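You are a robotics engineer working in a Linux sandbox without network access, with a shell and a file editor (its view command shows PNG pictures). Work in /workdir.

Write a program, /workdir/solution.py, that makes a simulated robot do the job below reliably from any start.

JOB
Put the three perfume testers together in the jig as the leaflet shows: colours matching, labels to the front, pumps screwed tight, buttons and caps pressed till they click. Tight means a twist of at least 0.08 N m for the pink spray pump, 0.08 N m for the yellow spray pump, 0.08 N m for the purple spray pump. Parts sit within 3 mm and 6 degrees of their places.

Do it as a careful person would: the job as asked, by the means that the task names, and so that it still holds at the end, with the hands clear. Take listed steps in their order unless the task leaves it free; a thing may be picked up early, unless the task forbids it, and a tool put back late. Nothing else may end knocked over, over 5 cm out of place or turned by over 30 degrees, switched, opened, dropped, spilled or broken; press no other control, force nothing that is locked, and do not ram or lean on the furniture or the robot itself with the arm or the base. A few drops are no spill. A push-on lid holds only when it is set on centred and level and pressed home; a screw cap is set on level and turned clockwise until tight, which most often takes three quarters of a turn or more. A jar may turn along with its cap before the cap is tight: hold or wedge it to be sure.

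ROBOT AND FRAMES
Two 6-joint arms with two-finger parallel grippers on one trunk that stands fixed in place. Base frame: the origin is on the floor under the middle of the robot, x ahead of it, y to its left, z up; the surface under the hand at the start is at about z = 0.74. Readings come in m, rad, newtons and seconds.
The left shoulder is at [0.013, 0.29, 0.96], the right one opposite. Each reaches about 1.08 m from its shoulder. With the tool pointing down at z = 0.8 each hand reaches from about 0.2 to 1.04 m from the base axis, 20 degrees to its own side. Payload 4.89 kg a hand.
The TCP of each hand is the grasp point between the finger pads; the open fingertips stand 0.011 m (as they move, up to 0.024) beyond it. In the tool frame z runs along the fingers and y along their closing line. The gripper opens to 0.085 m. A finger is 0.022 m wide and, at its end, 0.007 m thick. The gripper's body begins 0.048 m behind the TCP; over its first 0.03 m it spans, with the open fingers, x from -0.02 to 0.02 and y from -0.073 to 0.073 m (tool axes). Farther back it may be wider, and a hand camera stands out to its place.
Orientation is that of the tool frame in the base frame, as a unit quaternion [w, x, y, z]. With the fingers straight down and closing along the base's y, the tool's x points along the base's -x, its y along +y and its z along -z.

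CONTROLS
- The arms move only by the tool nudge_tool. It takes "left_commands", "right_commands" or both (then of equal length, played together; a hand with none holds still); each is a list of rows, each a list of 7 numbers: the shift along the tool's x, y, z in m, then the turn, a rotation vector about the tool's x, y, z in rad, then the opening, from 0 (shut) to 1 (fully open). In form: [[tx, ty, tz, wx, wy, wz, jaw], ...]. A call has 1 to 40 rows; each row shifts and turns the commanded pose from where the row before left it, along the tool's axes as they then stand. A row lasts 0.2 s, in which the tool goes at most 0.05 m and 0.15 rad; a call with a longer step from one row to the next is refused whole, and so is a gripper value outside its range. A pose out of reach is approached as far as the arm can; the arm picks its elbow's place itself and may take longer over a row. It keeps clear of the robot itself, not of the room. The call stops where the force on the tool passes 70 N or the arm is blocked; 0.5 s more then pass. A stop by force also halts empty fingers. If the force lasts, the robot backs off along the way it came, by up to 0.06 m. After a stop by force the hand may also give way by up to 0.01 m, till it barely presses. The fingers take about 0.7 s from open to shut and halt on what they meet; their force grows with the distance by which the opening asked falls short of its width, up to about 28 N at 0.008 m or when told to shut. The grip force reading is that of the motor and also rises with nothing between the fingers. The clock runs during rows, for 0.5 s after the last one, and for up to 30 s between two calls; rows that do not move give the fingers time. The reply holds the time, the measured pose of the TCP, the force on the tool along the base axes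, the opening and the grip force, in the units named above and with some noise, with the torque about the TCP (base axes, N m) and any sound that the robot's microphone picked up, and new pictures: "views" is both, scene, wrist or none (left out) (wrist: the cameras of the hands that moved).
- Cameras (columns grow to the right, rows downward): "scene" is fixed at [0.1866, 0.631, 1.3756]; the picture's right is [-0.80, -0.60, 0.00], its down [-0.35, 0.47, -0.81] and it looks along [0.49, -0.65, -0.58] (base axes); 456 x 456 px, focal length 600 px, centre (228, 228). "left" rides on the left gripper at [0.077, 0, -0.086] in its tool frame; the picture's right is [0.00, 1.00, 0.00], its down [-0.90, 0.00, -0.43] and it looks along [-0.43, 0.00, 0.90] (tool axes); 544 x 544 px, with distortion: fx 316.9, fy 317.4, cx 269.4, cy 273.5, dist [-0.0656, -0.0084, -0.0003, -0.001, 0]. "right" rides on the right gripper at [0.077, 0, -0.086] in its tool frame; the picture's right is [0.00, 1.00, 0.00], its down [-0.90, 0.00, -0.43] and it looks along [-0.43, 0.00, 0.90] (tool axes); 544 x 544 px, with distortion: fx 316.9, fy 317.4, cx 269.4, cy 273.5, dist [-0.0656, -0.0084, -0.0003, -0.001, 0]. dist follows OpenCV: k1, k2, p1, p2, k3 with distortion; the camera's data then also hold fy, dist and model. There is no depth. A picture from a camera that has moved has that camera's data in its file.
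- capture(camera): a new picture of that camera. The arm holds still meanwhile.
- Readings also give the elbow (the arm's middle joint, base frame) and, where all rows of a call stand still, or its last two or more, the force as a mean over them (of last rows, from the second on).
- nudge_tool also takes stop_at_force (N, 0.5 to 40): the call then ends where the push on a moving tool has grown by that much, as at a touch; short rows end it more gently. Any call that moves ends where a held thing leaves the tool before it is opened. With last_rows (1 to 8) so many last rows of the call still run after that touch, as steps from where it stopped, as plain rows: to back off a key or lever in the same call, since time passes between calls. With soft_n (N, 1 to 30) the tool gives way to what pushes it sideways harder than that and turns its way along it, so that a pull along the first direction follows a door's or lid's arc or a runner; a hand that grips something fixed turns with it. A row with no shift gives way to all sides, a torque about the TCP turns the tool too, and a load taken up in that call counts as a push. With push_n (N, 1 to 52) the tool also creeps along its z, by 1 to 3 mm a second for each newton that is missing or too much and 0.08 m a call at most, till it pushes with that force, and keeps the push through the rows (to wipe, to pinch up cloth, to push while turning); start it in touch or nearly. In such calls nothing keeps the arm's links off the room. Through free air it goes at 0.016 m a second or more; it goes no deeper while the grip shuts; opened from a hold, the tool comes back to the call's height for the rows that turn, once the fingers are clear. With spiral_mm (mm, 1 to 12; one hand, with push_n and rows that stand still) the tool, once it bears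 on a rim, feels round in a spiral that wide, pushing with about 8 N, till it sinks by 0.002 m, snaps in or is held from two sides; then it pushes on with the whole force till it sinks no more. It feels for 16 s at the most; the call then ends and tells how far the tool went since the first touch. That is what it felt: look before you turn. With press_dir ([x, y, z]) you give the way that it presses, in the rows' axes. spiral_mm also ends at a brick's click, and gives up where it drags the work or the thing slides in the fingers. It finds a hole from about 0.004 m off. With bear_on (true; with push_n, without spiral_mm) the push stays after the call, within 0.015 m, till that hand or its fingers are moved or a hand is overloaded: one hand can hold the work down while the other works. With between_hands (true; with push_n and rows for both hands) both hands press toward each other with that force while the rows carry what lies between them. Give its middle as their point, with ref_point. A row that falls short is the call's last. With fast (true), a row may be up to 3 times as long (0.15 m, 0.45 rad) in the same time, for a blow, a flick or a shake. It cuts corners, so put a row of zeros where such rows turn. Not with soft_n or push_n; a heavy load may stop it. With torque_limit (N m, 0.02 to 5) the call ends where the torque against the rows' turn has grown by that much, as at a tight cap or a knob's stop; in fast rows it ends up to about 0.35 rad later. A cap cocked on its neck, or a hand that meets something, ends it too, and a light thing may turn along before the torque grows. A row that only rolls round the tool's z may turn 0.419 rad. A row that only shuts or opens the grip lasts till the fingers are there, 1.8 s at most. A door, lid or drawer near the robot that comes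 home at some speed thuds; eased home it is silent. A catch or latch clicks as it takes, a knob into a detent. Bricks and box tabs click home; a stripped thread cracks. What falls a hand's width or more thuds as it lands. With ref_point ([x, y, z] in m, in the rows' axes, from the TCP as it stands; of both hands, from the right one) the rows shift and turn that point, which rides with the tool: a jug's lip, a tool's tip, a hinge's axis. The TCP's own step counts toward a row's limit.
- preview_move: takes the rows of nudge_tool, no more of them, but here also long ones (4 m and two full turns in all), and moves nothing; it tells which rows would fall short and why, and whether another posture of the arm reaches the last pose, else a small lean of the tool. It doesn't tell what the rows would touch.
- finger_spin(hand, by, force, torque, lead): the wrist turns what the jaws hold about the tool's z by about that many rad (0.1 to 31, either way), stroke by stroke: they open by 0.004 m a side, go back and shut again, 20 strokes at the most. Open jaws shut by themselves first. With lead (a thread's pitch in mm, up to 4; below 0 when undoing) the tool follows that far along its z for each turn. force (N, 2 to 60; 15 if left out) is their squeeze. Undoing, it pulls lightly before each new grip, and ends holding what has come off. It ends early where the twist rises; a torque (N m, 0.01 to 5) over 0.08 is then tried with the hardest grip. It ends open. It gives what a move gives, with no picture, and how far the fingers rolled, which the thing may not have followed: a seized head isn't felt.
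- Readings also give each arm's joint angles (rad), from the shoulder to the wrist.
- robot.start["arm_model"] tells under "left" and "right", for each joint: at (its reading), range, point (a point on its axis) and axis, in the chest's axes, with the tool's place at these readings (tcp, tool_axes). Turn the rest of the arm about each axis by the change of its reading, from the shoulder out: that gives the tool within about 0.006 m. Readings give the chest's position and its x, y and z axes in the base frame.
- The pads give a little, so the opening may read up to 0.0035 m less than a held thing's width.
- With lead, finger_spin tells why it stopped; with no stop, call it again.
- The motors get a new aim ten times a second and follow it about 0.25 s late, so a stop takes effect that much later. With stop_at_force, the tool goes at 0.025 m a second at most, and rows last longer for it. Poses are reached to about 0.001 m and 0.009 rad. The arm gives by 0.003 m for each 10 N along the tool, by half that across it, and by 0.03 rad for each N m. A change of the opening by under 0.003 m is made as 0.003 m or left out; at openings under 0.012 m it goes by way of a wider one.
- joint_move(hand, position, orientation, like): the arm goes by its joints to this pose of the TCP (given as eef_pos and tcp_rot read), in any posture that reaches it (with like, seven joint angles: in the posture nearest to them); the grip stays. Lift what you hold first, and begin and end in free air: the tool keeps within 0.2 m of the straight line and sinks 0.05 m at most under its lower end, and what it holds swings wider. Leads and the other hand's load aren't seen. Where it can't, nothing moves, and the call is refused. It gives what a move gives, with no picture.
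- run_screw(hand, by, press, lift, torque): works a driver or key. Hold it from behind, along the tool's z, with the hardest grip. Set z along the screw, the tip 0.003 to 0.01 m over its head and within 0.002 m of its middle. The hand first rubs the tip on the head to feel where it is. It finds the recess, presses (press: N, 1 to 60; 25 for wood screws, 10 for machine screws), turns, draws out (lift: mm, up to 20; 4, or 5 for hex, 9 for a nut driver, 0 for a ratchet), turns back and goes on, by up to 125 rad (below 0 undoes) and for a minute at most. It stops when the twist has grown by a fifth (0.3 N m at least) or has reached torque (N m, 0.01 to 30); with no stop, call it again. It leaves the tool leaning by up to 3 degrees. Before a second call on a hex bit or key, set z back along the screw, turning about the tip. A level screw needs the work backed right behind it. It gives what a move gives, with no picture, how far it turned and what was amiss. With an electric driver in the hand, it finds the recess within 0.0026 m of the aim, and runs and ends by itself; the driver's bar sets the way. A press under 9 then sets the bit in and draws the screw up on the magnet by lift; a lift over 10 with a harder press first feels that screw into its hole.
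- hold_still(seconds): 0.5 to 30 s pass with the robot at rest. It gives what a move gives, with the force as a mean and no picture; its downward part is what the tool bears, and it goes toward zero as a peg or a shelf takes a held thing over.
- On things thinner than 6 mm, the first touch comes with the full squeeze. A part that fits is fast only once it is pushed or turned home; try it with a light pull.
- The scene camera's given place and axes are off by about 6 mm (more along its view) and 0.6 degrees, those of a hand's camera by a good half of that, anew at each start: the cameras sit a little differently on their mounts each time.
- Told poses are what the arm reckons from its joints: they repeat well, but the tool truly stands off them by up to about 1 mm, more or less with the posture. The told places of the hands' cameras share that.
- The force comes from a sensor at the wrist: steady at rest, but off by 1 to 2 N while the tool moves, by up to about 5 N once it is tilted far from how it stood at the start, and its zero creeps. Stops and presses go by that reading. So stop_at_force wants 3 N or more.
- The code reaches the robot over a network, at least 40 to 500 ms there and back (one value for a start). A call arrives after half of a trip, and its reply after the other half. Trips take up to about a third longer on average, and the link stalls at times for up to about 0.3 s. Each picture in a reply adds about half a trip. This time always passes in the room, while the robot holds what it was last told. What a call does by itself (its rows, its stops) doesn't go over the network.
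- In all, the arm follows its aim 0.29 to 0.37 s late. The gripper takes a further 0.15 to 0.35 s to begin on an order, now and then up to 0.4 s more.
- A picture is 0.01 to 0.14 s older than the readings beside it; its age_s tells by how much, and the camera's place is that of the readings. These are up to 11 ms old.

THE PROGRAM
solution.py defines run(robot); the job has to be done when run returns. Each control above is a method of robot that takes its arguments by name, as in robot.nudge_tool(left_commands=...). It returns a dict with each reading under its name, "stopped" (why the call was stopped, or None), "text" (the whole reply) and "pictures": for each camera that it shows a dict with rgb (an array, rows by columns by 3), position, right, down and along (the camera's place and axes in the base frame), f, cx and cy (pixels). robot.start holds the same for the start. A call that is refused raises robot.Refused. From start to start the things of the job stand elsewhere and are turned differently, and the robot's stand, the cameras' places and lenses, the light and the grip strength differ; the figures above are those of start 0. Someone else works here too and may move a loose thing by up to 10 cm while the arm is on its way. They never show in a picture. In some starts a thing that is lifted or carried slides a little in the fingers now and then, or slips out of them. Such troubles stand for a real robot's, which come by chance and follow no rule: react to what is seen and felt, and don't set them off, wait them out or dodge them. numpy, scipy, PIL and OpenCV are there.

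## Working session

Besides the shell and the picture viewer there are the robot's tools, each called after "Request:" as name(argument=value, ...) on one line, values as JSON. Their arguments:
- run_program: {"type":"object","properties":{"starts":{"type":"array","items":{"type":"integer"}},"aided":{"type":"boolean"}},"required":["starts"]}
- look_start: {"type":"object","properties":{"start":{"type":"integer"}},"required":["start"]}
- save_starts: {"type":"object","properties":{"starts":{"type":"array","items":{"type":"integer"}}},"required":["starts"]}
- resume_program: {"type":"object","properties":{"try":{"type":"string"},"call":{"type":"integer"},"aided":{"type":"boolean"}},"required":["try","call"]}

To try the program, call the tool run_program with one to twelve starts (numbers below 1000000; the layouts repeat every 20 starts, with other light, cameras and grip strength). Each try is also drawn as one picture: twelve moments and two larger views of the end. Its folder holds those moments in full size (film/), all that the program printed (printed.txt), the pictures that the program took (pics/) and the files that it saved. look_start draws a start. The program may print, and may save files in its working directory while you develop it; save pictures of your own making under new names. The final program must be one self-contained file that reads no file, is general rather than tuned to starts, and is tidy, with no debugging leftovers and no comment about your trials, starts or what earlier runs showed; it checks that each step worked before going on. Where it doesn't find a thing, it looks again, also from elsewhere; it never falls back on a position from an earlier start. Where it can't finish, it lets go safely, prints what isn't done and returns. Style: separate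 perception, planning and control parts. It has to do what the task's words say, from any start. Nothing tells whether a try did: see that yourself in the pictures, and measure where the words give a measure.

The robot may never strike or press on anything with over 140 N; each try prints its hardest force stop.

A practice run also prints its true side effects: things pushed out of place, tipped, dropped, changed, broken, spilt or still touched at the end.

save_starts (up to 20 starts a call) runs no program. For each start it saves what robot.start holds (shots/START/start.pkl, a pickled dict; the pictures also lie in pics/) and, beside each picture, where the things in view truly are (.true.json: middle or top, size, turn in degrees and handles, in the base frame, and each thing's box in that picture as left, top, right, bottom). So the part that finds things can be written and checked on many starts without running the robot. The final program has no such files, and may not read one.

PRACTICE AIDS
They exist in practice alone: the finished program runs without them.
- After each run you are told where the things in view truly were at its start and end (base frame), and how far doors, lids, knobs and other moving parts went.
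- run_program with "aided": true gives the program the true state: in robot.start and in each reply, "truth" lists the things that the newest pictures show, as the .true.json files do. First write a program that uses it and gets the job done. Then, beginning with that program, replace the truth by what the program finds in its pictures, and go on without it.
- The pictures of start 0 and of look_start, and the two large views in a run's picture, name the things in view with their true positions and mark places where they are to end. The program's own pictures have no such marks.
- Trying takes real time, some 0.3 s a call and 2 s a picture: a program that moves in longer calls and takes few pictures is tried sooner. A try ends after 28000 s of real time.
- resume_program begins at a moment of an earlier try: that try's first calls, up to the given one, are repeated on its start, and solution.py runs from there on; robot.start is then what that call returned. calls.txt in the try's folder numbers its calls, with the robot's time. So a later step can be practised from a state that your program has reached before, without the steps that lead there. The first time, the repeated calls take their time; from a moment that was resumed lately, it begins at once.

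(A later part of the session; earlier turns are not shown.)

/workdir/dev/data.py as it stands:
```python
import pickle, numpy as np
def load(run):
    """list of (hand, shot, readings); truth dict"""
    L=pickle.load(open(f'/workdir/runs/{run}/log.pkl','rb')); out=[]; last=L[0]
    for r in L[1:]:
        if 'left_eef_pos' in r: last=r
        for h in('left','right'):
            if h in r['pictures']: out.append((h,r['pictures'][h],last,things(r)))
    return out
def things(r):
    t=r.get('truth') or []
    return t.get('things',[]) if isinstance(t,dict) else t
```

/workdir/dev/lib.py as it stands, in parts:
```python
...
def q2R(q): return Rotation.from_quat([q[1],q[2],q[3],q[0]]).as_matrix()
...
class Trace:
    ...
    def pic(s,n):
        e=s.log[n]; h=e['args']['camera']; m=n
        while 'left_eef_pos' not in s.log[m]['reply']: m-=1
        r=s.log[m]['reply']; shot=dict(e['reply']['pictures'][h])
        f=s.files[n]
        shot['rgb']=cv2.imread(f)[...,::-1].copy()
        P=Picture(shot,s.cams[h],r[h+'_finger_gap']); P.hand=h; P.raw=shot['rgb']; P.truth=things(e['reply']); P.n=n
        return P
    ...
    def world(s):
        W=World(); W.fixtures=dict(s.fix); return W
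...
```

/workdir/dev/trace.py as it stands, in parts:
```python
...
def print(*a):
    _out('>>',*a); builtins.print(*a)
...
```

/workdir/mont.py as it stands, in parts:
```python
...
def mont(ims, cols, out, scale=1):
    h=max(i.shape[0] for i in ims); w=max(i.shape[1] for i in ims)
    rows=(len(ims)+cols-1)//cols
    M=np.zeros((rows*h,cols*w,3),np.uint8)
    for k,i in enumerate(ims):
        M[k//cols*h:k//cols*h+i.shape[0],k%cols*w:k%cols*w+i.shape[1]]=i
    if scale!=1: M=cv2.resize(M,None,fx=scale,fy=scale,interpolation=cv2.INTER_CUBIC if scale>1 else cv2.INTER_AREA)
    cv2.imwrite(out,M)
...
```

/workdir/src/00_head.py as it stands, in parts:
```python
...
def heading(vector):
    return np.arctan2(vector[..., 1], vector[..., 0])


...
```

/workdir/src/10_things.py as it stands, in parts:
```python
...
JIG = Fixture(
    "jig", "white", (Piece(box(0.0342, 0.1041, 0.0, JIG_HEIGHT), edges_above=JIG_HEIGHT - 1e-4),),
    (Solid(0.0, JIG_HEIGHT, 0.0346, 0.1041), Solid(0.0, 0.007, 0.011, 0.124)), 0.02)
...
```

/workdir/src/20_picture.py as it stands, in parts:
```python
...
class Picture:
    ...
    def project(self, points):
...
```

```bash
cd /workdir && ls runs/012_start13 runs/012_start13/film; sed -n '/yellow button/,$p' runs/012_start15/out.txt | cut -c1-200 | head -90
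```

```text
runs/012_start13:
calls.txt
film
film.png
out.txt
pics
printed.txt
solution.py
trace.pkl

runs/012_start13/film:
00_0s.png
01_25s.png
02_78s.png
03_110s.png
04_142s.png
05_210s.png
06_263s.png
07_365s.png
08_454s.png
09_617s.png
10_905s.png
11_957s.png
[207 493s] grasp yellow button right [ 0.5947 -0.0952  0.7665  0.3476  0.    ] 0.035 True
[209 496s] hover yellow button err [-0.5  0.5  0. ] tilt 0/0
[212 498s] hover yellow button err [-0.2  0.6  0. ] tilt 0/0
[216 503s] last yellow button err [-0.3  0.6  0. ] tilt 0/0
[218 505s] shut yellow button [[-0.3  0.  26.5] -0.1 err [-0.2  0.6 -0.1] tilt 0/0]
[220 507s] held yellow button [[-0.3 -0.1 26.5] -0.1 err [-0.9  0.   0.3] tilt 0/0] False
[221 508s]    ! nudge_tool ['heard: thud']
[221 508s] >> button of the yellow tester: stopped in row 5 (right hand): the held thing left the tool; the commanded pose is now the measured one
[221 508s] >>   it slipped from the fingers
[227 521s] refound yellow button err [-0.8  0.8 -1. ] tilt 0/90 dyaw -130
[227 521s] grasp yellow button right [ 0.4682 -0.1432  0.7665 -0.0844  0.    ] 0.035 True
[229 526s] hover yellow button err [-0.1  1.  -1. ] tilt 0/90 dyaw -130
[231 527s] hover yellow button err [-0.  1. -1.] tilt 0/90 dyaw -130
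[235 532s] last yellow button err [-0.3  1.9 -1. ] tilt 0/90 dyaw -130
[237 534s] >> button of the yellow tester: the fingers did not close on it
[244 548s] refound yellow button err [ 0.6  0.9 -1. ] tilt 0/90 dyaw -132
[244 548s] grasp yellow button right [ 0.4696 -0.1431  0.7665  0.9334  0.    ] 0.035 True
[246 551s] hover yellow button err [ 0.9  1.2 -1. ] tilt 0/90 dyaw -132
[248 553s] hover yellow button err [ 0.9  1.2 -1. ] tilt 0/90 dyaw -132
[252 558s] last yellow button err [ 1.   1.1 -1. ] tilt 0/90 dyaw -132
[254 559s] shut yellow button [[-0.   0.  26.8] 0.0 err [-1.  -0.  -0.8] tilt 0/91 dyaw 57]
[256 561s] held yellow button [[-0.7 -0.  25.3] 6.5 err [-0.1  0.3  1.3] tilt 7/91 dyaw 91] True
[258 564s] held yellow button [[-0.7 -0.2 25.3] 6.5 err [-0.7 -0.4  1.2] tilt 0/84 dyaw 171] False
[258 564s] sight yellow button [-0.0001  0.      0.    ]
[266 572s] touch yellow button 0.0075 False
[268 575s] touch yellow button 0.0073 False
[270 577s] touch yellow button 0.0075 False
[272 580s] touch yellow button 0.0074 False
[274 582s] touch yellow button 0.0072 False
[276 584s] held yellow button [[-0.7 -0.2 25.3] 6.5 err [-0.1 -0.1  0.6] tilt 0/84 dyaw 49] False
[276 584s] sight yellow button [-0.0001  0.0001  0.    ]
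[278 587s] touch yellow button 0.0074 False
[280 589s] touch yellow button 0.0073 False
[282 592s] touch yellow button 0.0072 False
[284 594s] touch yellow button 0.0071 False
[286 597s] touch yellow button 0.0077 False
[288 599s] touch yellow button 0.0073 False
[290 602s] touch yellow button 0.0072 False
[292 604s] touch yellow button 0.0074 False
[294 607s] touch yellow button 0.0072 False
[296 610s] touch yellow button 0.0072 False
[298 612s] touch yellow button 0.0076 False
[300 614s] touch yellow button 0.0071 False
[302 617s] touch yellow button 0.0075 False
[304 620s] touch yellow button 0.0072 False
[306 621s] held yellow button [[-0.7 -0.2 25.3] 6.5 err [-1.2 -0.4  1.4] tilt 0/84 dyaw 172] False
[306 621s] sight yellow button [-0.     -0.0001  0.    ]
[308 624s] touch yellow button 0.0074 False
[310 626s] touch yellow button 0.0074 False
[312 629s] touch yellow button 0.0065 False
[314 631s] touch yellow button 0.0064 False
[316 634s] touch yellow button 0.0063 False
[318 636s] touch yellow button 0.0064 False
[320 639s] touch yellow button 0.0066 False
[322 642s] touch yellow button 0.0067 False
[324 644s] touch yellow button 0.0063 False
[326 646s] touch yellow button 0.0064 False
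[328 649s] touch yellow button 0.0064 False
[330 652s] touch yellow button 0.0064 False
[332 654s] touch yellow button 0.0067 False
[334 657s] touch yellow button 0.0062 False
[336 659s] touch yellow button 0.0063 False
[338 662s] touch yellow button 0.0066 False
[340 664s] touch yellow button 0.0063 False
[342 667s] touch yellow button 0.0064 False
[344 669s] touch yellow button 0.0061 False
[346 672s] touch yellow button 0.0061 False
[348 674s] touch yellow button 0.0065 False
[350 677s] touch yellow button 0.0059 False
[352 679s] touch yellow button 0.0062 False
[354 682s] touch yellow button 0.0063 False
[356 684s] touch yellow button 0.0061 False
[358 687s] touch yellow button 0.0065 False
[360 689s] touch yellow button 0.0061 False
[362 692s] touch yellow button 0.0059 False
[362 692s] >> button of the yellow tester: it would not go in
[364 695s] held yellow button [[-3.1  0.1 26.8] 26.3 err [-1.   0.4 -2.2] tilt 20/88 dyaw 92] True
[366 698s] held yellow button [[-3.1 -0.1 26.8] 26.3 err [-1.5 -0.9 -2. ] tilt 1/68 dyaw -172] False
[370 704s] grasp yellow button left [ 0.4601 -0.0002  0.7665 -0.7019  0.    ] 0.035 True
[374 714s] hover yellow button err [ 0.3  0.8 -1. ] tilt 0/90 dyaw -179
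[376 715s] hover yellow button err [ 0.7  0.7 -1. ] tilt 0/90 dyaw -180
[380 720s] last yellow button err [ 0.4  1.4 -1. ] tilt 0/90 dyaw 179
[382 722s] shut yellow button [[ 1.1  0.  26.8] -0.5 err [-0.1 -0.2 -1.1] tilt 0/89 dyaw 167]
[384 724s] held yellow button [[ 4.7 -0.8 25.6] -43.1 err [ 0.2 -1.6 -1.9] tilt 43/89 dyaw 179] True
[386 727s] held yellow button [[ 3.5 -0.7 25.1] -35.1 err [ 0.5 -1.3  0.7] tilt 8/89 dyaw 1] True
[388 729s] held yellow button [[ 0.8 -0.9 23.6] -17.7 err [-0.3 -0.6  2.8] tilt 17/89 dyaw -1] True
[390 730s] held yellow button [[ 2.6 -0.5 25.3] -27.3 err [ 1.  -1.4  0.5] tilt 9/89 dyaw 176] True
[390 730s] sight yellow button [0.0001 0.0002 0.    ]
[394 735s] touch yellow button 0.0074 False
[396 737s] touch yellow button 0.0072 False
```

View /workdir/runs/012_start13/film.png

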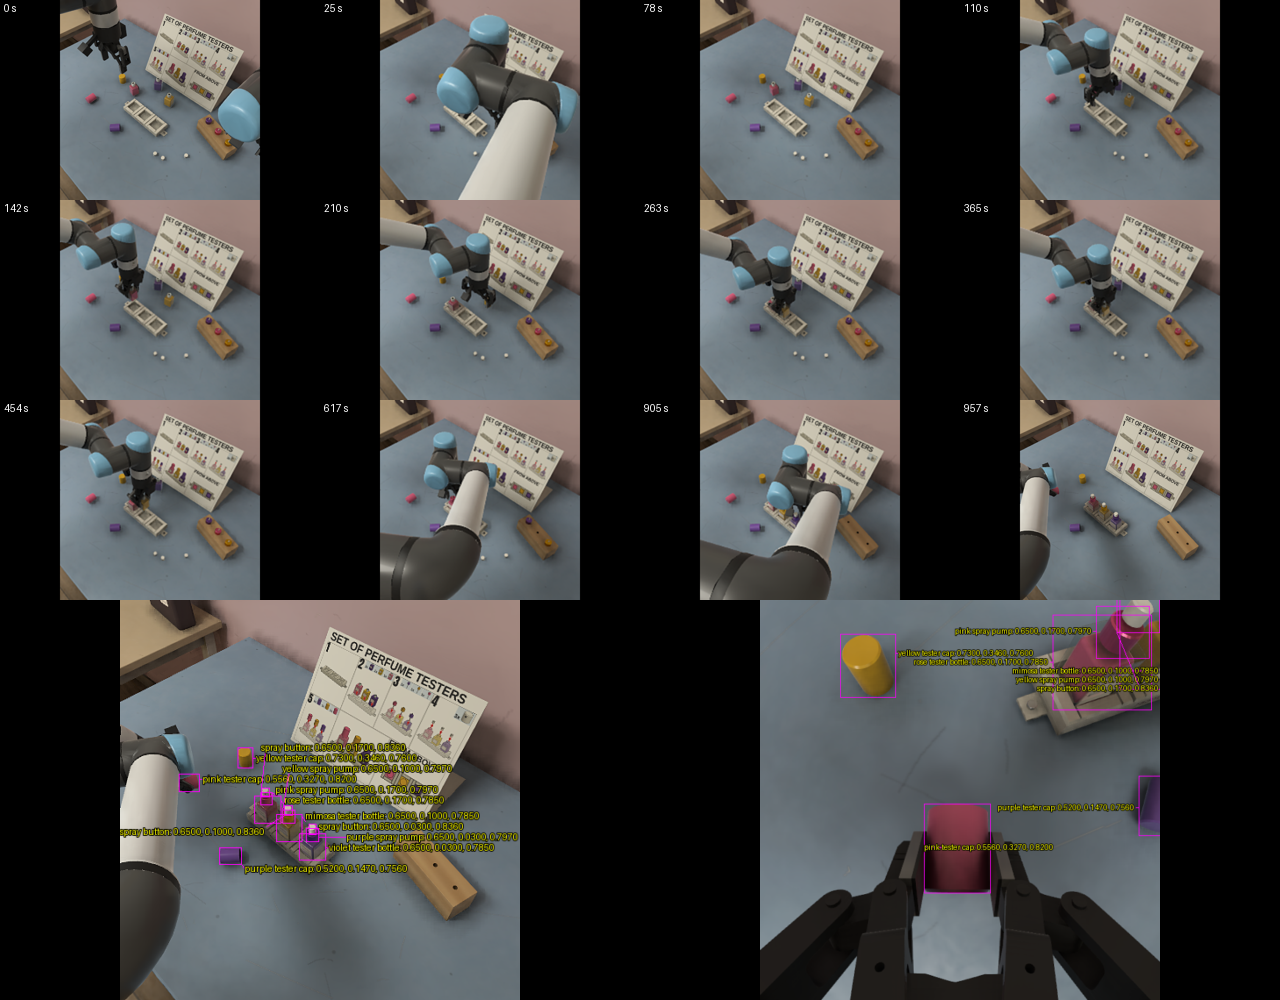

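```bash
cd /workdir && sed -n '/yellow button/,$p' runs/012_start15/out.txt | cut -c1-200 | sed -n '90,230p' | grep -v "touch yellow button 0.00[5-7]"; cat runs/012_start15/printed.txt | tail -20
```

```text
[404 747s] held yellow button [[ 0.2 -0.9 26.1] -9.5 err [ 0.7 -1.4  0.5] tilt 18/89 dyaw -1] True
[406 749s] held yellow button [[ 3.9 -0.7 26.9] -43.6 err [ 2.3 -1.4 -2.4] tilt 34/89 dyaw 179] True
[408 751s] held yellow button [[ 3.9 -0.3 26.9] -43.6 err [ 1.9 -0.8 -0.5] tilt 0/89 dyaw 50] False
[408 751s] sight yellow button [-0.0004  0.0003  0.    ]
[415 760s] touch yellow button 0.0033 False
[416 761s] push yellow button 0.0031 False
[417 762s] push yellow button 0.0025 False
[421 767s] touch yellow button 0.0044 False
[423 769s] touch yellow button 0.0039 False
[424 771s] push yellow button 0.0039 False
[425 772s] push yellow button 0.0037 False
[429 777s] touch yellow button 0.0018 False
[430 778s] push yellow button -0.0034 False
[431 780s] push yellow button -0.0034 False
[433 782s] touch yellow button -0.0009 False
[434 783s] push yellow button -0.0015 False
[435 784s] push yellow button -0.0015 False
[437 787s] touch yellow button -0.0017 False
[438 788s] push yellow button -0.002 False
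[439 789s] push yellow button -0.002 False
[441 792s] touch yellow button 0.0023 False
[442 793s] push yellow button -0.0032 False
[443 794s] push yellow button -0.0034 False
[445 797s] touch yellow button -0.0002 False
[446 798s] push yellow button -0.0013 False
[447 799s] push yellow button -0.0014 False
[449 802s] touch yellow button -0.0016 False
[450 803s] push yellow button -0.0027 False
[451 804s] push yellow button -0.0033 False
[453 806s] touch yellow button -0.0012 False
[454 808s] push yellow button -0.0022 False
[455 809s] push yellow button -0.0023 False
[457 811s] held yellow button [[ 2.8 -0.1 26.2] -35.9 err [ 1.8 -0.3  0.2] tilt 8/90 dyaw 3] True
[459 812s] held yellow button [[ 2.  -0.3 22.2] -36.9 err [ 0.7 -0.1  3.4] tilt 2/89 dyaw 177] True
[461 814s] held yellow button [[ 0.1 -0.2 24.1] -19.9 err [ 1.1 -0.6  3.1] tilt 17/90 dyaw 1] True
[461 814s] sight yellow button [-0.0005 -0.0005  0.    ]
[464 817s] touch yellow button 0.0081 False
[468 822s] touch yellow button 0.008 False
[470 825s] touch yellow button 0.0086 False
[474 830s] touch yellow button 0.0083 False
[476 832s] touch yellow button 0.0085 False
[480 838s] touch yellow button 0.009 False
[484 843s] touch yellow button 0.0081 False
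[486 845s] touch yellow button 0.0089 False
[490 850s] touch yellow button 0.009 False
[494 856s] touch yellow button 0.0 False
[495 857s] push yellow button -0.0001 False
[496 858s] push yellow button 0.0 False
[498 860s] touch yellow button 0.0031 False
[499 862s] push yellow button 0.0018 False
[500 863s] push yellow button 0.0017 False
[502 865s] touch yellow button 0.0018 False
[503 866s] push yellow button 0.0 False
[504 868s] push yellow button -0.0003 False
[506 870s] touch yellow button 0.0015 False
[507 871s] push yellow button 0.0014 False
[508 872s] push yellow button 0.0014 False
[510 875s] touch yellow button 0.0032 False
[511 876s] push yellow button 0.0014 False
[512 877s] push yellow button 0.0013 False
[514 880s] touch yellow button 0.0014 False
[515 881s] push yellow button -0.0005 False
[516 882s] push yellow button -0.0008 False
[518 884s] touch yellow button 0.0026 False
[519 886s] push yellow button 0.002 False
[520 887s] push yellow button 0.002 False
[522 889s] touch yellow button 0.002 False
[523 890s] push yellow button 0.0 False
[524 892s] push yellow button 0.0001 False
[526 894s] touch yellow button 0.0004 False
[527 895s] push yellow button 0.0003 False
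[528 897s] push yellow button 0.0003 False
[530 899s] touch yellow button 0.0028 False
[531 900s] push yellow button 0.0015 False
[532 901s] push yellow button 0.0014 False
[534 904s] touch yellow button 0.0008 False
[535 905s] push yellow button -0.0011 False
[536 906s] push yellow button -0.0014 False
[538 909s] touch yellow button 0.0014 False
[539 910s] push yellow button 0.0013 False
[540 911s] push yellow button 0.0013 False
[542 914s] touch yellow button 0.0009 False
[543 915s] push yellow button 0.0007 False
[544 916s] push yellow button 0.0005 False
[544 916s] >> button of the yellow tester: it would not go in
[546 919s] held yellow button [[ 3.  -0.4 26.5] -45.5 err [ 2.1 -1.5 -1.7] tilt 26/90 dyaw 179] True
[548 924s] held yellow button [[ 4.8 -0.4 26.7] -62.0 err [-0.9  0.  -5.8] tilt 107/90 dyaw 180] True
[550 928s] held yellow button [[ 3.6 -0.5 29.7] -57.4 err [-0.3 -0.5 -8.3] tilt 86/90 dyaw 180] True
[554 934s] grasp yellow button left [ 0.4716  0.0531  0.7685 -0.5276  0.6   ] 0.035 True
[557 937s] >> button of the yellow tester: it is not where it was
[564 951s] refound yellow button err [-0.5  0.8 -1. ] tilt 0/90 dyaw 29
[564 951s] grasp yellow button left [ 0.4845  0.0478  0.7665 -0.2853  0.    ] 0.035 True
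[566 956s] hover yellow button err [-0.4  0.7 -1. ] tilt 0/90 dyaw 29
[568 958s] hover yellow button err [-0.3  0.7 -1. ] tilt 0/90 dyaw 29
[572 962s] last yellow button err [-1.1  1.3 -1. ] tilt 0/90 dyaw 29
[574 964s] shut yellow button [[ 1.1 -0.  26.2] -0.1 err [-1.2  0.4 -0.8] tilt 0/90 dyaw 100]
[576 966s] held yellow button [[-3.9 -0.4 26. ] 26.9 err [ 0.3 -0.6 -1.3] tilt 27/90 dyaw 179] True
[578 968s] held yellow button [[-3.9 -0.1 26. ] 26.9 err [ 0.2 -0.4 -1.4] tilt 1/90 dyaw 68] False
[578 968s] sight yellow button [0. 0. 0.]
[586 978s] touch yellow button 0.0049 False
[590 983s] held yellow button [[-3.9 -0.  26. ] 26.9 err [-0.4  0.5 -1.5] tilt 0/90 dyaw 115] False
[590 983s] sight yellow button [0. 0. 0.]
[601 996s] touch yellow button 0.0048 False
[603 998s] touch yellow button 0.0049 False
[607 1003s] touch yellow button 0.0048 False
[609 1006s] touch yellow button 0.0045 False
[613 1011s] touch yellow button 0.0049 False
[623 1023s] held yellow button [[-3.9  0.  26. ] 26.9 err [0.  0.1 0.6] tilt 0/90 dyaw 97] False
[623 1023s] sight yellow button [0. 0. 0.]
button of the yellow tester: stopped in row 5 (right hand): the held thing left the tool; the commanded pose is now the measured one
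  it slipped from the fingers
button of the yellow tester: the fingers did not close on it
button of the yellow tester: it would not go in
button of the yellow tester: it would not go in
button of the yellow tester: it is not where it was
button of the yellow tester: it would not go in
button of the yellow tester: the fingers did not close on it
button of the yellow tester: the fingers did not close on it
Stopping: the button of the yellow tester could not be fitted
Not done: button of the yellow tester, button of the purple tester, cap of the pink tester, cap of the yellow tester, cap of the purple tester
```

```bash
cd /workdir && sed -n '/survey/,$p;' runs/012_start13/out.txt | head -0; grep -n "bottle" runs/012_start13/out.txt | cut -c1-170 | sed -n '4,110p' | awk 'NR<32 || NR%4==0 || /held|>>|grasp|sight|last/'; echo; grep -n "label\|>>" runs/012_start5/out.txt | cut -c1-170 | head -20
```

```text
18:[47 110s] grasp pink bottle left [0.7159 0.2424 0.792  1.3433 0.    ] 0.06 True
19:[49 120s] hover pink bottle err [-0.8  0.8  0. ] tilt 0/0 dyaw 1
20:[51 122s] hover pink bottle err [-0.8  0.9  0. ] tilt 0/0 dyaw 1
21:[55 129s] last pink bottle err [-0.7  1.2  0. ] tilt 0/0 dyaw 1
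22:[57 132s] shut pink bottle [[ 0.3 -0.2 51.7] -0.2 err [ 0.3  1.7 -0. ] tilt 0/0 dyaw -0]
23:[59 134s] held pink bottle [[ 0.3  0.6 51.7] -0.2 err [-0.1  1.2  0.2] tilt 0/0 dyaw -0] False
24:[61 142s] held pink bottle [[ 0.3  0.6 51.7] -0.2 err [-0.8 -1.2 -0.6] tilt 0/0 dyaw 0] False
25:[61 142s] sight pink bottle [-0.0003 -0.0001  0.    ]
26:[63 147s] touch pink bottle -0.0001 False
27:[66 151s] done pink bottle err [ 0.1 -1.1  0. ] tilt 0/0 dyaw -0
28:[68 156s] front pink bottle [0.6843 0.     0.     0.    ]
29:[68 156s] label yellow bottle [ 0.      0.      0.     -0.8121] False
30:[70 160s] label yellow bottle [ 0.      0.     -0.8453 -0.8121] False
31:[72 168s] label yellow bottle [-0.8447  0.     -0.8453 -0.8121] True
32:[72 168s] grasp yellow bottle left [ 0.7812  0.0757  0.792  -1.4309  0.    ] 0.06 True
33:[74 176s] hover yellow bottle err [-0.  -0.3  0. ] tilt 0/0 dyaw 0
34:[76 178s] hover yellow bottle err [-0.  -0.1  0. ] tilt 0/0 dyaw 0
35:[80 184s] last yellow bottle err [ 0.1 -0.1  0. ] tilt 0/0 dyaw 0
36:[82 186s] shut yellow bottle [[-0.7  0.1 51.1] -0.1 err [-0.6  0.  -0. ] tilt 0/0 dyaw 0]
38:[83 189s] >> bottle of the yellow tester: stopped in row 6 (left hand): the held thing left the tool; the commanded pose is now the measured one
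40:[89 206s] refound yellow bottle err [-0.2  0.4  0. ] tilt 0/0 dyaw -180
41:[89 206s] label yellow bottle [0. 0. 0. 0.] False
42:[91 210s] label yellow bottle [-0.8451  0.      0.      0.    ] False
43:[93 215s] label yellow bottle [-0.8451  0.      0.     -0.8447] False
44:[95 222s] label yellow bottle [-0.8451 -0.8449  0.     -0.8447] True
45:[95 222s] grasp yellow bottle left [0.7818 0.0754 0.792  1.7359 0.    ] 0.06 True
46:[97 226s] hover yellow bottle err [-0.6  0.4  0. ] tilt 0/0 dyaw 2
47:[99 228s] hover yellow bottle err [-0.6  0.4  0. ] tilt 0/0 dyaw 1
48:[104 235s] last yellow bottle err [-0.6  0.7  0. ] tilt 0/0 dyaw 2
49:[106 238s] shut yellow bottle [[-0.4 -0.3 52.3] 0.0 err [-0.3  1.6 -0. ] tilt 0/0 dyaw 1]
50:[108 241s] held yellow bottle [[-0.4  0.5 52.3] 0.0 err [-0.7  1.8 -0.3] tilt 0/0 dyaw 1] False
51:[110 249s] held yellow bottle [[-0.4  0.5 52.3] 0.0 err [-0.1 -1.2 -0.4] tilt 1/0 dyaw 0] False
52:[110 249s] sight yellow bottle [-0.0002  0.0007  0.    ]
55:[116 260s] touch yellow bottle 0.0146 False
58:[122 269s] held yellow bottle [[-0.4  0.4 52.3] 0.0 err [-0.  -1.7 -0.3] tilt 1/1 dyaw 0] False
59:[122 269s] sight yellow bottle [-0.0002  0.0006  0.    ]
63:[130 282s] touch yellow bottle 0.0142 False
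67:[138 295s] touch yellow bottle 0.0147 False
71:[146 308s] touch yellow bottle 0.014 False
74:[152 317s] held yellow bottle [[-0.4  0.5 52.3] 0.0 err [-0.4 -1.  -0. ] tilt 0/3 dyaw -0] False
75:[152 317s] sight yellow bottle [-0.0004  0.0006  0.    ]
79:[160 331s] touch yellow bottle 0.0122 False
83:[168 344s] touch yellow bottle 0.0166 False
87:[176 357s] touch yellow bottle 0.0132 False
91:[184 370s] touch yellow bottle 0.0167 False
95:[192 383s] touch yellow bottle 0.0125 False
99:[200 396s] touch yellow bottle 0.0175 False
103:[208 409s] touch yellow bottle 0.0115 False
104:[208 409s] >> bottle of the yellow tester: it would not go in
105:[210 414s] held yellow bottle [[ 6.1  0.4 49.8] -9.7 err [-0.2  0.9  0.5] tilt 9/10 dyaw 0] True
106:[212 418s] held yellow bottle [[ 6.2  0.5 52.2] -9.8 err [-0.9  0.2  0.4] tilt 0/1 dyaw 1] True
107:[214 421s] held yellow bottle [[ 6.2  0.4 52.2] -9.8 err [-0.9  0.1  1.1] tilt 0/1 dyaw 1] False
108:[221 433s] grasp yellow bottle left [ 0.7601  0.0602  0.792  -0.5136  0.    ] 0.06 True
111:[229 444s] last yellow bottle err [ 0.2 -0.1 -0. ] tilt 0/0 dyaw -0
113:[233 449s] held yellow bottle [[-0.5  0.1 51.8] 0.4 err [-0.9  0.1 -0.1] tilt 0/0 dyaw -0] False
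114:[235 454s] held yellow bottle [[-0.5  0.  51.8] 0.4 err [-0.3  0.6  0.2] tilt 1/0 dyaw -0] False
115:[235 454s] sight yellow bottle [-0.0002  0.0005  0.    ]
119:[242 468s] grasp purple bottle left [ 0.817   0.1802  0.792  -1.0225  0.    ] 0.06 True
122:[251 482s] last purple bottle err [0.4 0.1 0. ] tilt 0/0 dyaw 1
123:[253 485s] shut purple bottle [[-0.4  0.  52. ] 0.0 err [-0.4 -0.8  0. ] tilt 0/0 dyaw -0]
124:[255 488s] held purple bottle [[-0.4  0.5 52. ] -0.0 err [ 0.1 -0.2 -0.4] tilt 0/0 dyaw -0] False
125:[257 495s] held purple bottle [[-0.4  0.5 52. ] -0.0 err [-0.6  0.5  0.2] tilt 0/0 dyaw -0] False
126:[257 495s] sight purple bottle [-0.0002  0.0009  0.    ]

29:[68 121s] label yellow bottle [0. 0. 0. 0.] False
30:[70 124s] label yellow bottle [-0.8437  0.      0.      0.    ] False
31:[72 128s] label yellow bottle [-0.8437  0.      0.     -0.8438] False
32:[72 128s] label yellow bottle [-0.8437  0.      0.     -0.8438] False
33:[72 128s] label yellow bottle [-0.8437  0.      0.     -0.8438] False
34:[72 128s] >> bottle of the yellow tester: its label was not seen
36:[76 140s] label yellow bottle [0. 0. 0. 0.] False
37:[78 144s] label yellow bottle [-0.844  0.     0.     0.   ] False
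38:[80 148s] label yellow bottle [-0.844   0.      0.     -0.8437] False
39:[82 154s] label yellow bottle [-0.844   0.7488  0.     -0.8437] True
183:[372 706s] >> All three testers are together.
```

```bash
cd /workdir && cat > dev/t_taps.py <<'EOF'
exec(open('dev/lib.py').read())
T=Trace(sys.argv[1]); a,b=int(sys.argv[2]),int(sys.argv[3]); W=T.world()
print('jig',T.fix[JIG].p,T.fix[JIG].yaw)
for n in range(a,b):
    e=T.log[n]; r=e['reply']
    if e['call']=='capture':
        print(n,[ (t['name'],t['centre'],t['yaw'],t['tilt']) for t in things(r) if sys.argv[4] in t['name']]); continue
    h='left' if 'left_commands' in e['args'] else 'right'
    if 'stop_at_force' in e['args']:
        R=q2R(r[h+'_tcp_rot'])
        print(n,np.array(r[h+'_eef_pos']),'yaw',round(np.degrees(heading(R[:,1])-np.pi/2),2),'F',np.array(r[h+'_wrist_force']),'T',np.array(r[h+'_ft_torque']),r[h+'_finger_gap'])
EOF
python3 dev/t_taps.py 012_start13 104 243 mimosa
```

```text
jig [0.6494 0.1    0.74  ] -0.00015802508980699697
104 [('mimosa tester bottle', [0.782, 0.075, 0.777], 99.0, 0)]
106 [('mimosa tester bottle', [0.781, 0.075, 0.777], 100.0, 0)]
108 [('mimosa tester bottle', [0.781, 0.075, 0.827], 100.0, 0)]
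110 [('mimosa tester bottle', [0.649, 0.101, 0.855], -90.0, 0)]
112 [0.6494 0.1005 0.8145] yaw -90.4 F [-0.3  0.8 -1. ] T [-0.12 -0.06 -0.01] 0.04
114 [0.6488 0.1005 0.8145] yaw -90.4 F [ 0.4 -0.1 -0.9] T [-0.05  0.05 -0.01] 0.04
116 [0.6483 0.101  0.8149] yaw -90.81 F [ 0.2 -0.1 -0.4] T [-0.16  0.04  0.01] 0.04
118 [0.6487 0.1012 0.8157] yaw -90.33 F [-0.5  0.2  0.6] T [-0.08 -0.11  0.  ] 0.04
120 [0.6494 0.1    0.8135] yaw -90.32 F [ 1.3 -0.8 -0.1] T [-0.1   0.07  0.03] 0.04
122 [('mimosa tester bottle', [0.649, 0.102, 0.855], -91.0, 1)]
124 [0.6487 0.1012 0.8159] yaw -90.4 F [0.3 0.6 1.2] T [-0.13  0.    0.02] 0.04
126 [0.6498 0.0998 0.8138] yaw -90.4 F [ 0.4 -1.  -0.6] T [-0.18  0.04  0.  ] 0.04
128 [0.6487 0.103  0.8156] yaw -89.84 F [-0.1  0.4  1.1] T [-0.1  -0.04 -0.01] 0.04
130 [0.6489 0.0996 0.8145] yaw -90.32 F [ 1.1  0.7 -0.6] T [-0.16 -0.07  0.01] 0.04
132 [0.6491 0.1017 0.815 ] yaw -90.32 F [0.3 1.3 1.4] T [-0.18 -0.04 -0.01] 0.04
134 [0.6483 0.1017 0.8154] yaw -89.84 F [0.  1.1 1.1] T [-0.17 -0.1  -0.01] 0.04
136 [0.6495 0.0987 0.8127] yaw -90.65 F [ 2.3  0.3 -1.1] T [-0.28 -0.1   0.07] 0.04
138 [0.6487 0.1028 0.815 ] yaw -90.65 F [0.7 0.3 1. ] T [-0.14  0.06  0.01] 0.04
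140 [0.6471 0.0999 0.8162] yaw -89.68 F [0.1 0.8 1.3] T [-0.14  0.02  0.  ] 0.04
142 [0.6508 0.1004 0.8149] yaw -89.84 F [-0.2  1.  -0.8] T [-0.14 -0.01  0.  ] 0.04
144 [0.6479 0.1031 0.8166] yaw -91.13 F [ 0.3  0.7 -0.7] T [-0.11  0.06  0.01] 0.04
146 [0.6489 0.099  0.8143] yaw -90.49 F [ 2.1  0.8 -0.5] T [-0.2  -0.03  0.05] 0.04
148 [0.6498 0.102  0.815 ] yaw -89.35 F [0.5 0.9 0.8] T [-0.11 -0.02 -0.02] 0.04
150 [0.6473 0.1014 0.8165] yaw -90.32 F [0.8 0.8 0.5] T [-0.14  0.07  0.02] 0.04
152 [('mimosa tester bottle', [0.649, 0.101, 0.855], -90.0, 3)]
154 [0.6488 0.1005 0.8148] yaw -89.84 F [0.5 1.  1. ] T [-0.16  0.01  0.  ] 0.04
156 [0.6493 0.1019 0.8148] yaw -90.32 F [0.8 0.5 0.9] T [-0.06  0.05  0.  ] 0.04
158 [0.6464 0.1013 0.8165] yaw -89.84 F [0.5 1.3 0.6] T [-0.17  0.07  0.01] 0.04
160 [0.6497 0.0989 0.8125] yaw -90.49 F [ 0.3 -1.5 -0.9] T [-0.26  0.02 -0.03] 0.04
162 [0.6488 0.103  0.8148] yaw -89.84 F [0.4 0.4 1.2] T [-0.1  -0.01 -0.01] 0.04
164 [0.6472 0.1004 0.8165] yaw -89.35 F [0.6 0.9 1.5] T [-0.16  0.07  0.  ] 0.04
166 [0.6499 0.1009 0.8146] yaw -90.49 F [ 0.6  1.1 -1. ] T [-0.15  0.09  0.01] 0.04
168 [0.6471 0.1022 0.8169] yaw -90.49 F [0.5 1.3 0.8] T [-0.23  0.02  0.01] 0.04
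170 [0.6491 0.098  0.8129] yaw -89.35 F [ 2.3  0.2 -1.2] T [-0.13 -0.08 -0.03] 0.04
172 [0.6496 0.1028 0.8145] yaw -89.84 F [0.2 0.3 0.7] T [-0.1   0.   -0.01] 0.04
174 [0.646  0.1012 0.817 ] yaw -90.97 F [0.  0.8 0.2] T [-0.17 -0.05  0.01] 0.04
176 [0.6503 0.0991 0.8135] yaw -90.16 F [ 0.   1.1 -0.7] T [-0.16 -0.01  0.01] 0.04
178 [0.6489 0.104  0.8136] yaw -89.11 F [0.5 0.5 0.4] T [-0.12 -0.04 -0.02] 0.04
180 [0.647  0.0987 0.8171] yaw -90.0 F [0.4 1.9 0.4] T [-0.27  0.03 -0.01] 0.04
182 [0.6497 0.1012 0.8132] yaw -90.97 F [0.2 0.9 0.5] T [-0.19 -0.03  0.01] 0.04
184 [0.6476 0.103  0.817 ] yaw -90.16 F [-0.1  1.2  0.6] T [-0.16 -0.02  0.  ] 0.04
186 [0.65   0.098  0.8125] yaw -88.86 F [-0.4  0.9  0.4] T [-0.17 -0.07 -0.01] 0.04
188 [0.6495 0.103  0.8133] yaw -90.49 F [0.5 0.7 0.5] T [-0.18 -0.09  0.02] 0.04
190 [0.646  0.1005 0.8175] yaw -90.97 F [ 0.9  1.2 -0.3] T [-0.17  0.07 -0.01] 0.04
192 [0.6503 0.0999 0.8128] yaw -89.35 F [-0.2  1.2  0.6] T [-0.17  0.04 -0.01] 0.04
194 [0.6489 0.1038 0.8134] yaw -89.84 F [1.1 0.7 0.2] T [-0.21 -0.1   0.05] 0.04
196 [0.6465 0.0978 0.8176] yaw -90.65 F [0.3 0.9 0.3] T [-0.15  0.    0.01] 0.04
198 [0.6503 0.1025 0.8127] yaw -90.32 F [-0.7  1.1  0.8] T [-0.22 -0.02  0.  ] 0.04
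200 [0.6467 0.102  0.8178] yaw -89.35 F [0.4 1.  0.6] T [-0.13  0.03  0.02] 0.04
202 [0.6499 0.0976 0.8119] yaw -89.84 F [0.7 1.1 0.1] T [-0.18  0.01  0.  ] 0.04
204 [0.6497 0.1047 0.8126] yaw -91.13 F [0.1 0.4 1.3] T [-0.19 -0.02  0.02] 0.04
206 [0.6456 0.0988 0.8179] yaw -90.0 F [0.3 1.2 0.1] T [-0.21  0.    0.  ] 0.04
208 [0.6503 0.1008 0.8118] yaw -89.03 F [-1.7  0.2 -0.4] T [-0.17  0.05 -0.02] 0.04
210 [('mimosa tester bottle', [0.76, 0.059, 0.809], -30.0, 10)]
212 [('mimosa tester bottle', [0.761, 0.06, 0.805], -30.0, 1)]
214 [('mimosa tester bottle', [0.761, 0.06, 0.806], -30.0, 1)]
219 [0.7579 0.0609 0.7935] yaw -29.91 F [-0.1  1.4  0.7] T [-0.18 -0.1  -0.03] 0.04
223 [('mimosa tester bottle', [0.76, 0.06, 0.777], -30.0, 0)]
225 [('mimosa tester bottle', [0.76, 0.06, 0.777], -30.0, 0)]
227 [0.76   0.06   0.7918] yaw -30.27 F [-0.4  1.5  0.5] T [-0.22 -0.05  0.01] 0.0607
229 [('mimosa tester bottle', [0.76, 0.06, 0.777], -30.0, 0)]
231 [('mimosa tester bottle', [0.761, 0.06, 0.777], -30.0, 0)]
233 [('mimosa tester bottle', [0.761, 0.06, 0.827], -30.0, 0)]
235 [('mimosa tester bottle', [0.649, 0.1, 0.855], -90.0, 0)]
237 [0.6495 0.1008 0.7999] yaw -90.16 F [-0.1  1.   1.9] T [-0.16 -0.08  0.01] 0.04
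240 [('mimosa tester bottle', [0.65, 0.101, 0.785], -90.0, 0)]
242 [('mimosa tester bottle', [0.65, 0.101, 0.785], -90.0, 0)]
```

```bash
cd /workdir && cat > dev/t_tmp.py <<'EOF'
exec(open('dev/lib.py').read())
T=Trace('012_start13'); ims=[]
print([n for n in T.shots if n<250])
for n in (66,68,110,122,152,240):
    P=T.pic(n); c=P.project(np.array([0.65,0.1,0.763])); im=cv2.getRectSubPix(P.raw[...,::-1].copy(),(240,240),(float(c[0]),float(c[1]))); ims.append(cv2.resize(im,None,fx=2,fy=2,interpolation=cv2.INTER_CUBIC))
mont(ims,3,'v/a.png')
for n in range(110,140):
    e=T.log[n]; r=e['reply']
    if e['call']!='capture': print(n,len(e['args']['left_commands']),np.array(r['left_eef_pos']),np.sum(e['args']['left_commands'],0)[:3]*1000,r['left_wrist_force'],(r['stopped'] or '')[:150])
EOF
python3 dev/t_tmp.py
```

```text
[5, 7, 9, 11, 14, 16, 18, 20, 22, 24, 26, 28, 31, 33, 36, 38, 40, 42, 45, 47, 49, 51, 55, 57, 59, 61, 66, 68, 70, 72, 74, 76, 80, 82, 85, 87, 89, 91, 93, 95, 97, 99, 104, 106, 108, 110, 122, 152, 210, 212, 214, 223, 225, 229, 231, 233, 235, 240, 242, 245, 247]
111 3 [0.6489 0.1011 0.8204] [ 0.8619 -0.1172 49.8412] [0.3, 0.8, -0.3] 
112 2 [0.6494 0.1005 0.8145] [-0.0227 -0.0516 28.0418] [-0.3, 0.8, -1.0] stopped in row 2 (left hand): the force on the tool changed by as much as was asked; the commanded pose now lies on the row's line, as far along as th
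113 3 [0.6484 0.1012 0.8195] [-0.3787 -0.6123 -5.0005] [-0.1, 0.7, -0.7] 
114 2 [0.6488 0.1005 0.8145] [-0.4564  0.1469 27.2043] [0.4, -0.1, -0.9] stopped in row 2 (left hand): the force on the tool changed by as much as was asked; the commanded pose now lies on the row's line, as far along as th
115 3 [0.6488 0.1018 0.8196] [ 1.5065  0.5228 -4.9979] [-0.1, 1.1, -1.1] 
116 2 [0.6483 0.101  0.8149] [ 0.0943  0.2249 27.2442] [0.2, -0.1, -0.4] stopped in row 1 (left hand): the force on the tool changed by as much as was asked; the commanded pose now lies on the row's line, as far along as th
117 3 [0.649  0.1021 0.8193] [-0.0498 -0.4304 -4.9997] [-0.2, 0.2, -1.0] 
118 2 [0.6487 0.1012 0.8157] [-1.0685 -1.0072 27.0584] [-0.5, 0.2, 0.6] stopped in row 1 (left hand): the force on the tool changed by as much as was asked; the commanded pose now lies on the row's line, as far along as th
119 3 [0.6488 0.1006 0.8211] [-0.9933  0.9066 -5.0115] [-0.4, 0.9, -1.2] 
120 2 [0.6494 0.1    0.8135] [-0.1983  0.3425 28.5638] [1.3, -0.8, -0.1] stopped in row 2 (left hand): the force on the tool changed by as much as was asked; the commanded pose now lies on the row's line, as far along as th
121 7 [0.6493 0.1006 0.8698] [ -0.0124  -0.4887 -56.7962] [0.1, 1.2, -0.4] 
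123 3 [0.6486 0.1014 0.8202] [ 0.4757 -0.2879 49.8029] [0.0, 1.4, -0.5] 
124 2 [0.6487 0.1012 0.8159] [-0.1747  0.0303 27.9619] [0.3, 0.6, 1.2] stopped in row 1 (left hand): the force on the tool changed by as much as was asked; the commanded pose now lies on the row's line, as far along as th
125 3 [0.6494 0.1005 0.8208] [-0.728   0.6147 -4.9999] [0.3, 1.1, -1.0] 
126 2 [0.6498 0.0998 0.8138] [-0.0716 -0.0393 28.5645] [0.4, -1.0, -0.6] stopped in row 2 (left hand): the force on the tool changed by as much as was asked; the commanded pose now lies on the row's line, as far along as th
127 3 [0.6484 0.1032 0.8185] [ 2.3648 -1.2601 -5.0034] [0.1, 0.6, -1.1] 
128 2 [0.6487 0.103  0.8156] [-0.4244  0.081  26.3844] [-0.1, 0.4, 1.1] stopped in row 1 (left hand): the force on the tool changed by as much as was asked; the commanded pose now lies on the row's line, as far along as th
129 3 [0.6478 0.0993 0.8206] [-3.2273 -0.3821 -5.    ] [-0.7, 1.2, -0.4] 
130 2 [0.6489 0.0996 0.8145] [ 0.1721  0.2256 28.3045] [1.1, 0.7, -0.6] stopped in row 2 (left hand): the force on the tool changed by as much as was asked; the commanded pose now lies on the row's line, as far along as th
131 3 [0.6492 0.1019 0.8191] [ 1.9195  0.7873 -5.0054] [-0.1, 1.3, -1.0] 
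132 2 [0.6491 0.1017 0.815 ] [-0.2333  0.2075 27.0435] [0.3, 1.3, 1.4] stopped in row 1 (left hand): the force on the tool changed by as much as was asked; the commanded pose now lies on the row's line, as far along as th
133 3 [0.6471 0.1018 0.8203] [ 0.0223 -1.3571 -5.0001] [0.2, 0.8, -1.3] 
134 2 [0.6483 0.1017 0.8154] [-0.0451  0.265  27.8245] [0.0, 1.1, 1.1] stopped in row 1 (left hand): the force on the tool changed by as much as was asked; the commanded pose now lies on the row's line, as far along as th
135 3 [0.649  0.0997 0.8206] [-2.3844  0.9258 -4.9966] [-0.2, 1.3, -1.2] 
136 2 [0.6495 0.0987 0.8127] [-0.1425  0.1055 28.1848] [2.3, 0.3, -1.1] stopped in row 2 (left hand): the force on the tool changed by as much as was asked; the commanded pose now lies on the row's line, as far along as th
137 3 [0.648  0.1033 0.8179] [ 4.1613 -0.3782 -5.0235] [0.4, 0.7, -0.6] 
138 2 [0.6487 0.1028 0.815 ] [-0.2311  0.4642 25.4837] [0.7, 0.3, 1.0] stopped in row 1 (left hand): the force on the tool changed by as much as was asked; the commanded pose now lies on the row's line, as far along as th
139 3 [0.6471 0.1014 0.82  ] [-2.7975 -1.0733 -5.028 ] [0.5, 0.6, -1.5] 
```

View /workdir/v/a.png

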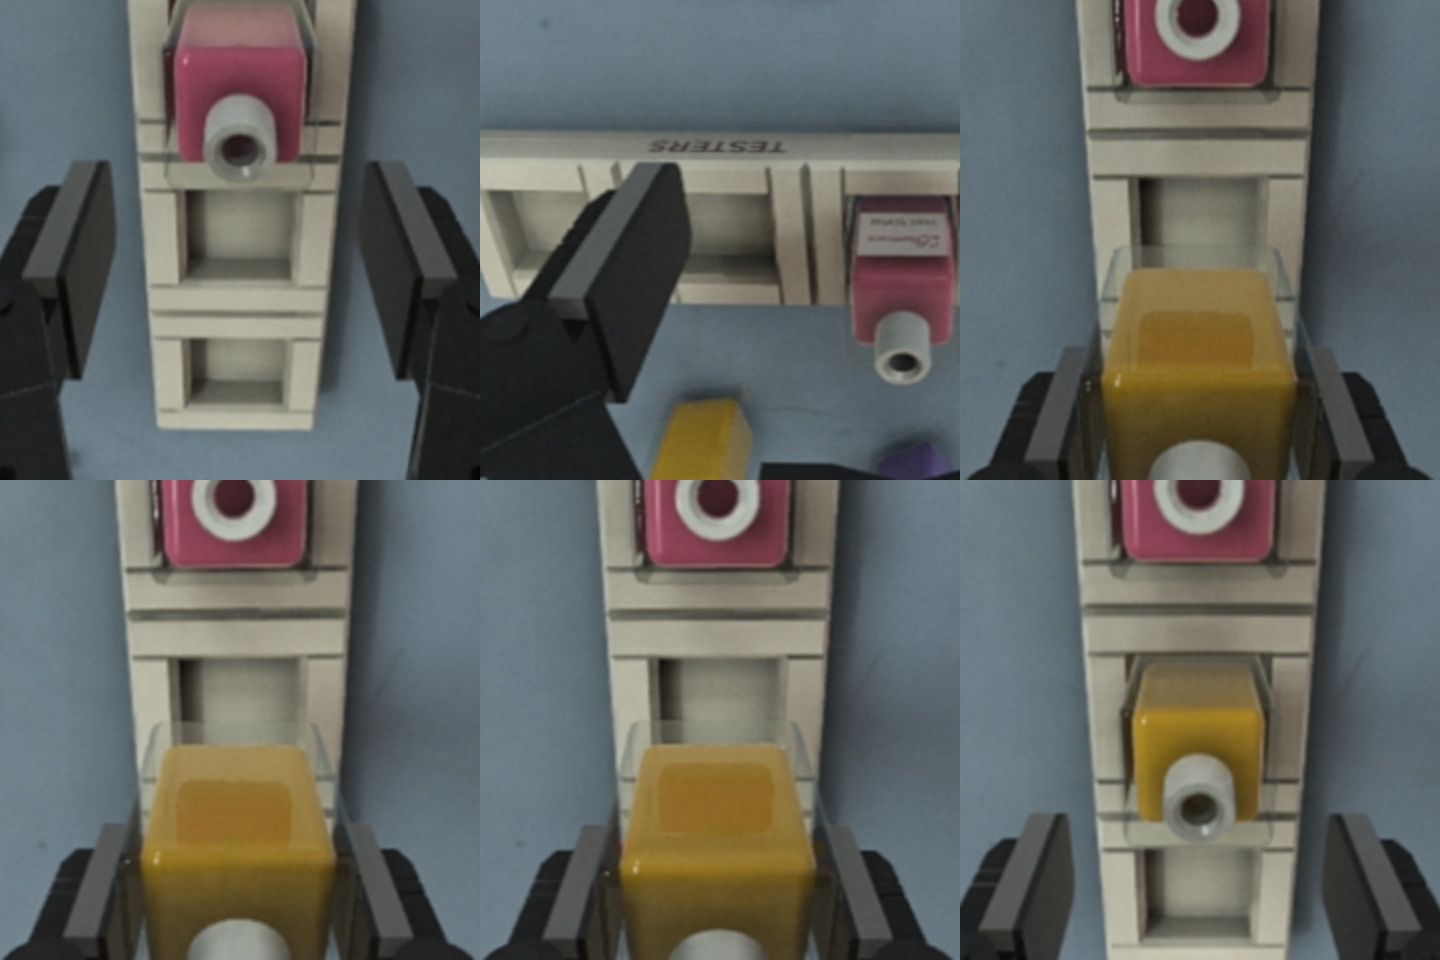

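```bash
cd /workdir && cat > dev/taps.py <<'EOF'
import sys,glob,re,collections
for run in sys.argv[1:]:
  D=collections.defaultdict(list)
  for f in sorted(glob.glob(f'runs/{run}_start*/out.txt')):
    cur=collections.OrderedDict()
    for l in open(f):
        m=re.match(r'\[\d+ \d+s\] (touch|push) (\w+) (\w+) (\S+) (\w+)',l)
        if m: cur.setdefault((m[3],m[2]),[]).append(('p' if m[1]=='push' else '')+f"{float(m[4])*1000:.1f}"+('c' if m[5]=='True' else ''))
    for (k,c),v in cur.items(): D[k].append((f.split('/')[1][9:],c,v))
  for k,L in D.items():
    n=[sum(not x.startswith('p') for x in v) for _,_,v in L]
    print(run,k,'taps',sorted(collections.Counter(n).items()))
    for s,c,v in L:
        if sum(not x.startswith('p') for x in v)>1: print('    ',s,c,' '.join(v[:16]))
EOF
python3 dev/taps.py 012
```

```text
012 bottle taps [(1, 28), (2, 2), (4, 1), (5, 1), (48, 1)]
     1 purple 12.9 0.2
     13 yellow 14.2 14.2 14.6 15.4 13.2 15.6 13.5 15.3 14.2 14.7 15.1 12.4 14.7 15.9 14.6 16.3
     16 purple 13.2 12.4 13.9 13.3 -0.2
     18 pink 13.5 13.8 14.0 6.3
     18 yellow 13.0 -0.1
012 pump taps [(1, 33)]
012 button taps [(1, 30), (3, 1), (141, 1)]
     0 purple 1.2 p1.2 p0.3 -1.4 p-1.4 p-1.6 -2.5 p-3.4 p-5.0c
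     15 yellow 7.5 7.3 7.5 7.4 7.2 7.4 7.3 7.2 7.1 7.7 7.3 7.2 7.4 7.2 7.2 7.6
012 cap taps [(1, 18), (2, 3), (6, 1), (17, 3)]
     0 yellow 15.7 2.5 p1.3c
     1 purple 17.6 16.3 18.0 16.2 17.9 17.5 18.0 17.8 14.9 18.0 18.0 15.3 17.7 15.9 17.6 17.8
     14 pink 13.3 0.1 p-1.0c
     14 yellow 16.0 15.8 15.9 15.9 16.0 15.7 15.9 16.2 15.8 15.8 15.9 12.5 15.9 15.9 15.5 16.0
     18 purple 14.3 14.8 16.3 14.6 15.0 1.3 p0.1c
     5 yellow 16.2 0.0 p-1.4c
     5 purple 16.1 14.4 16.1 16.2 16.3 16.2 16.4 16.0 14.4 16.0 16.1 12.9 15.9 16.2 16.1 16.3
```

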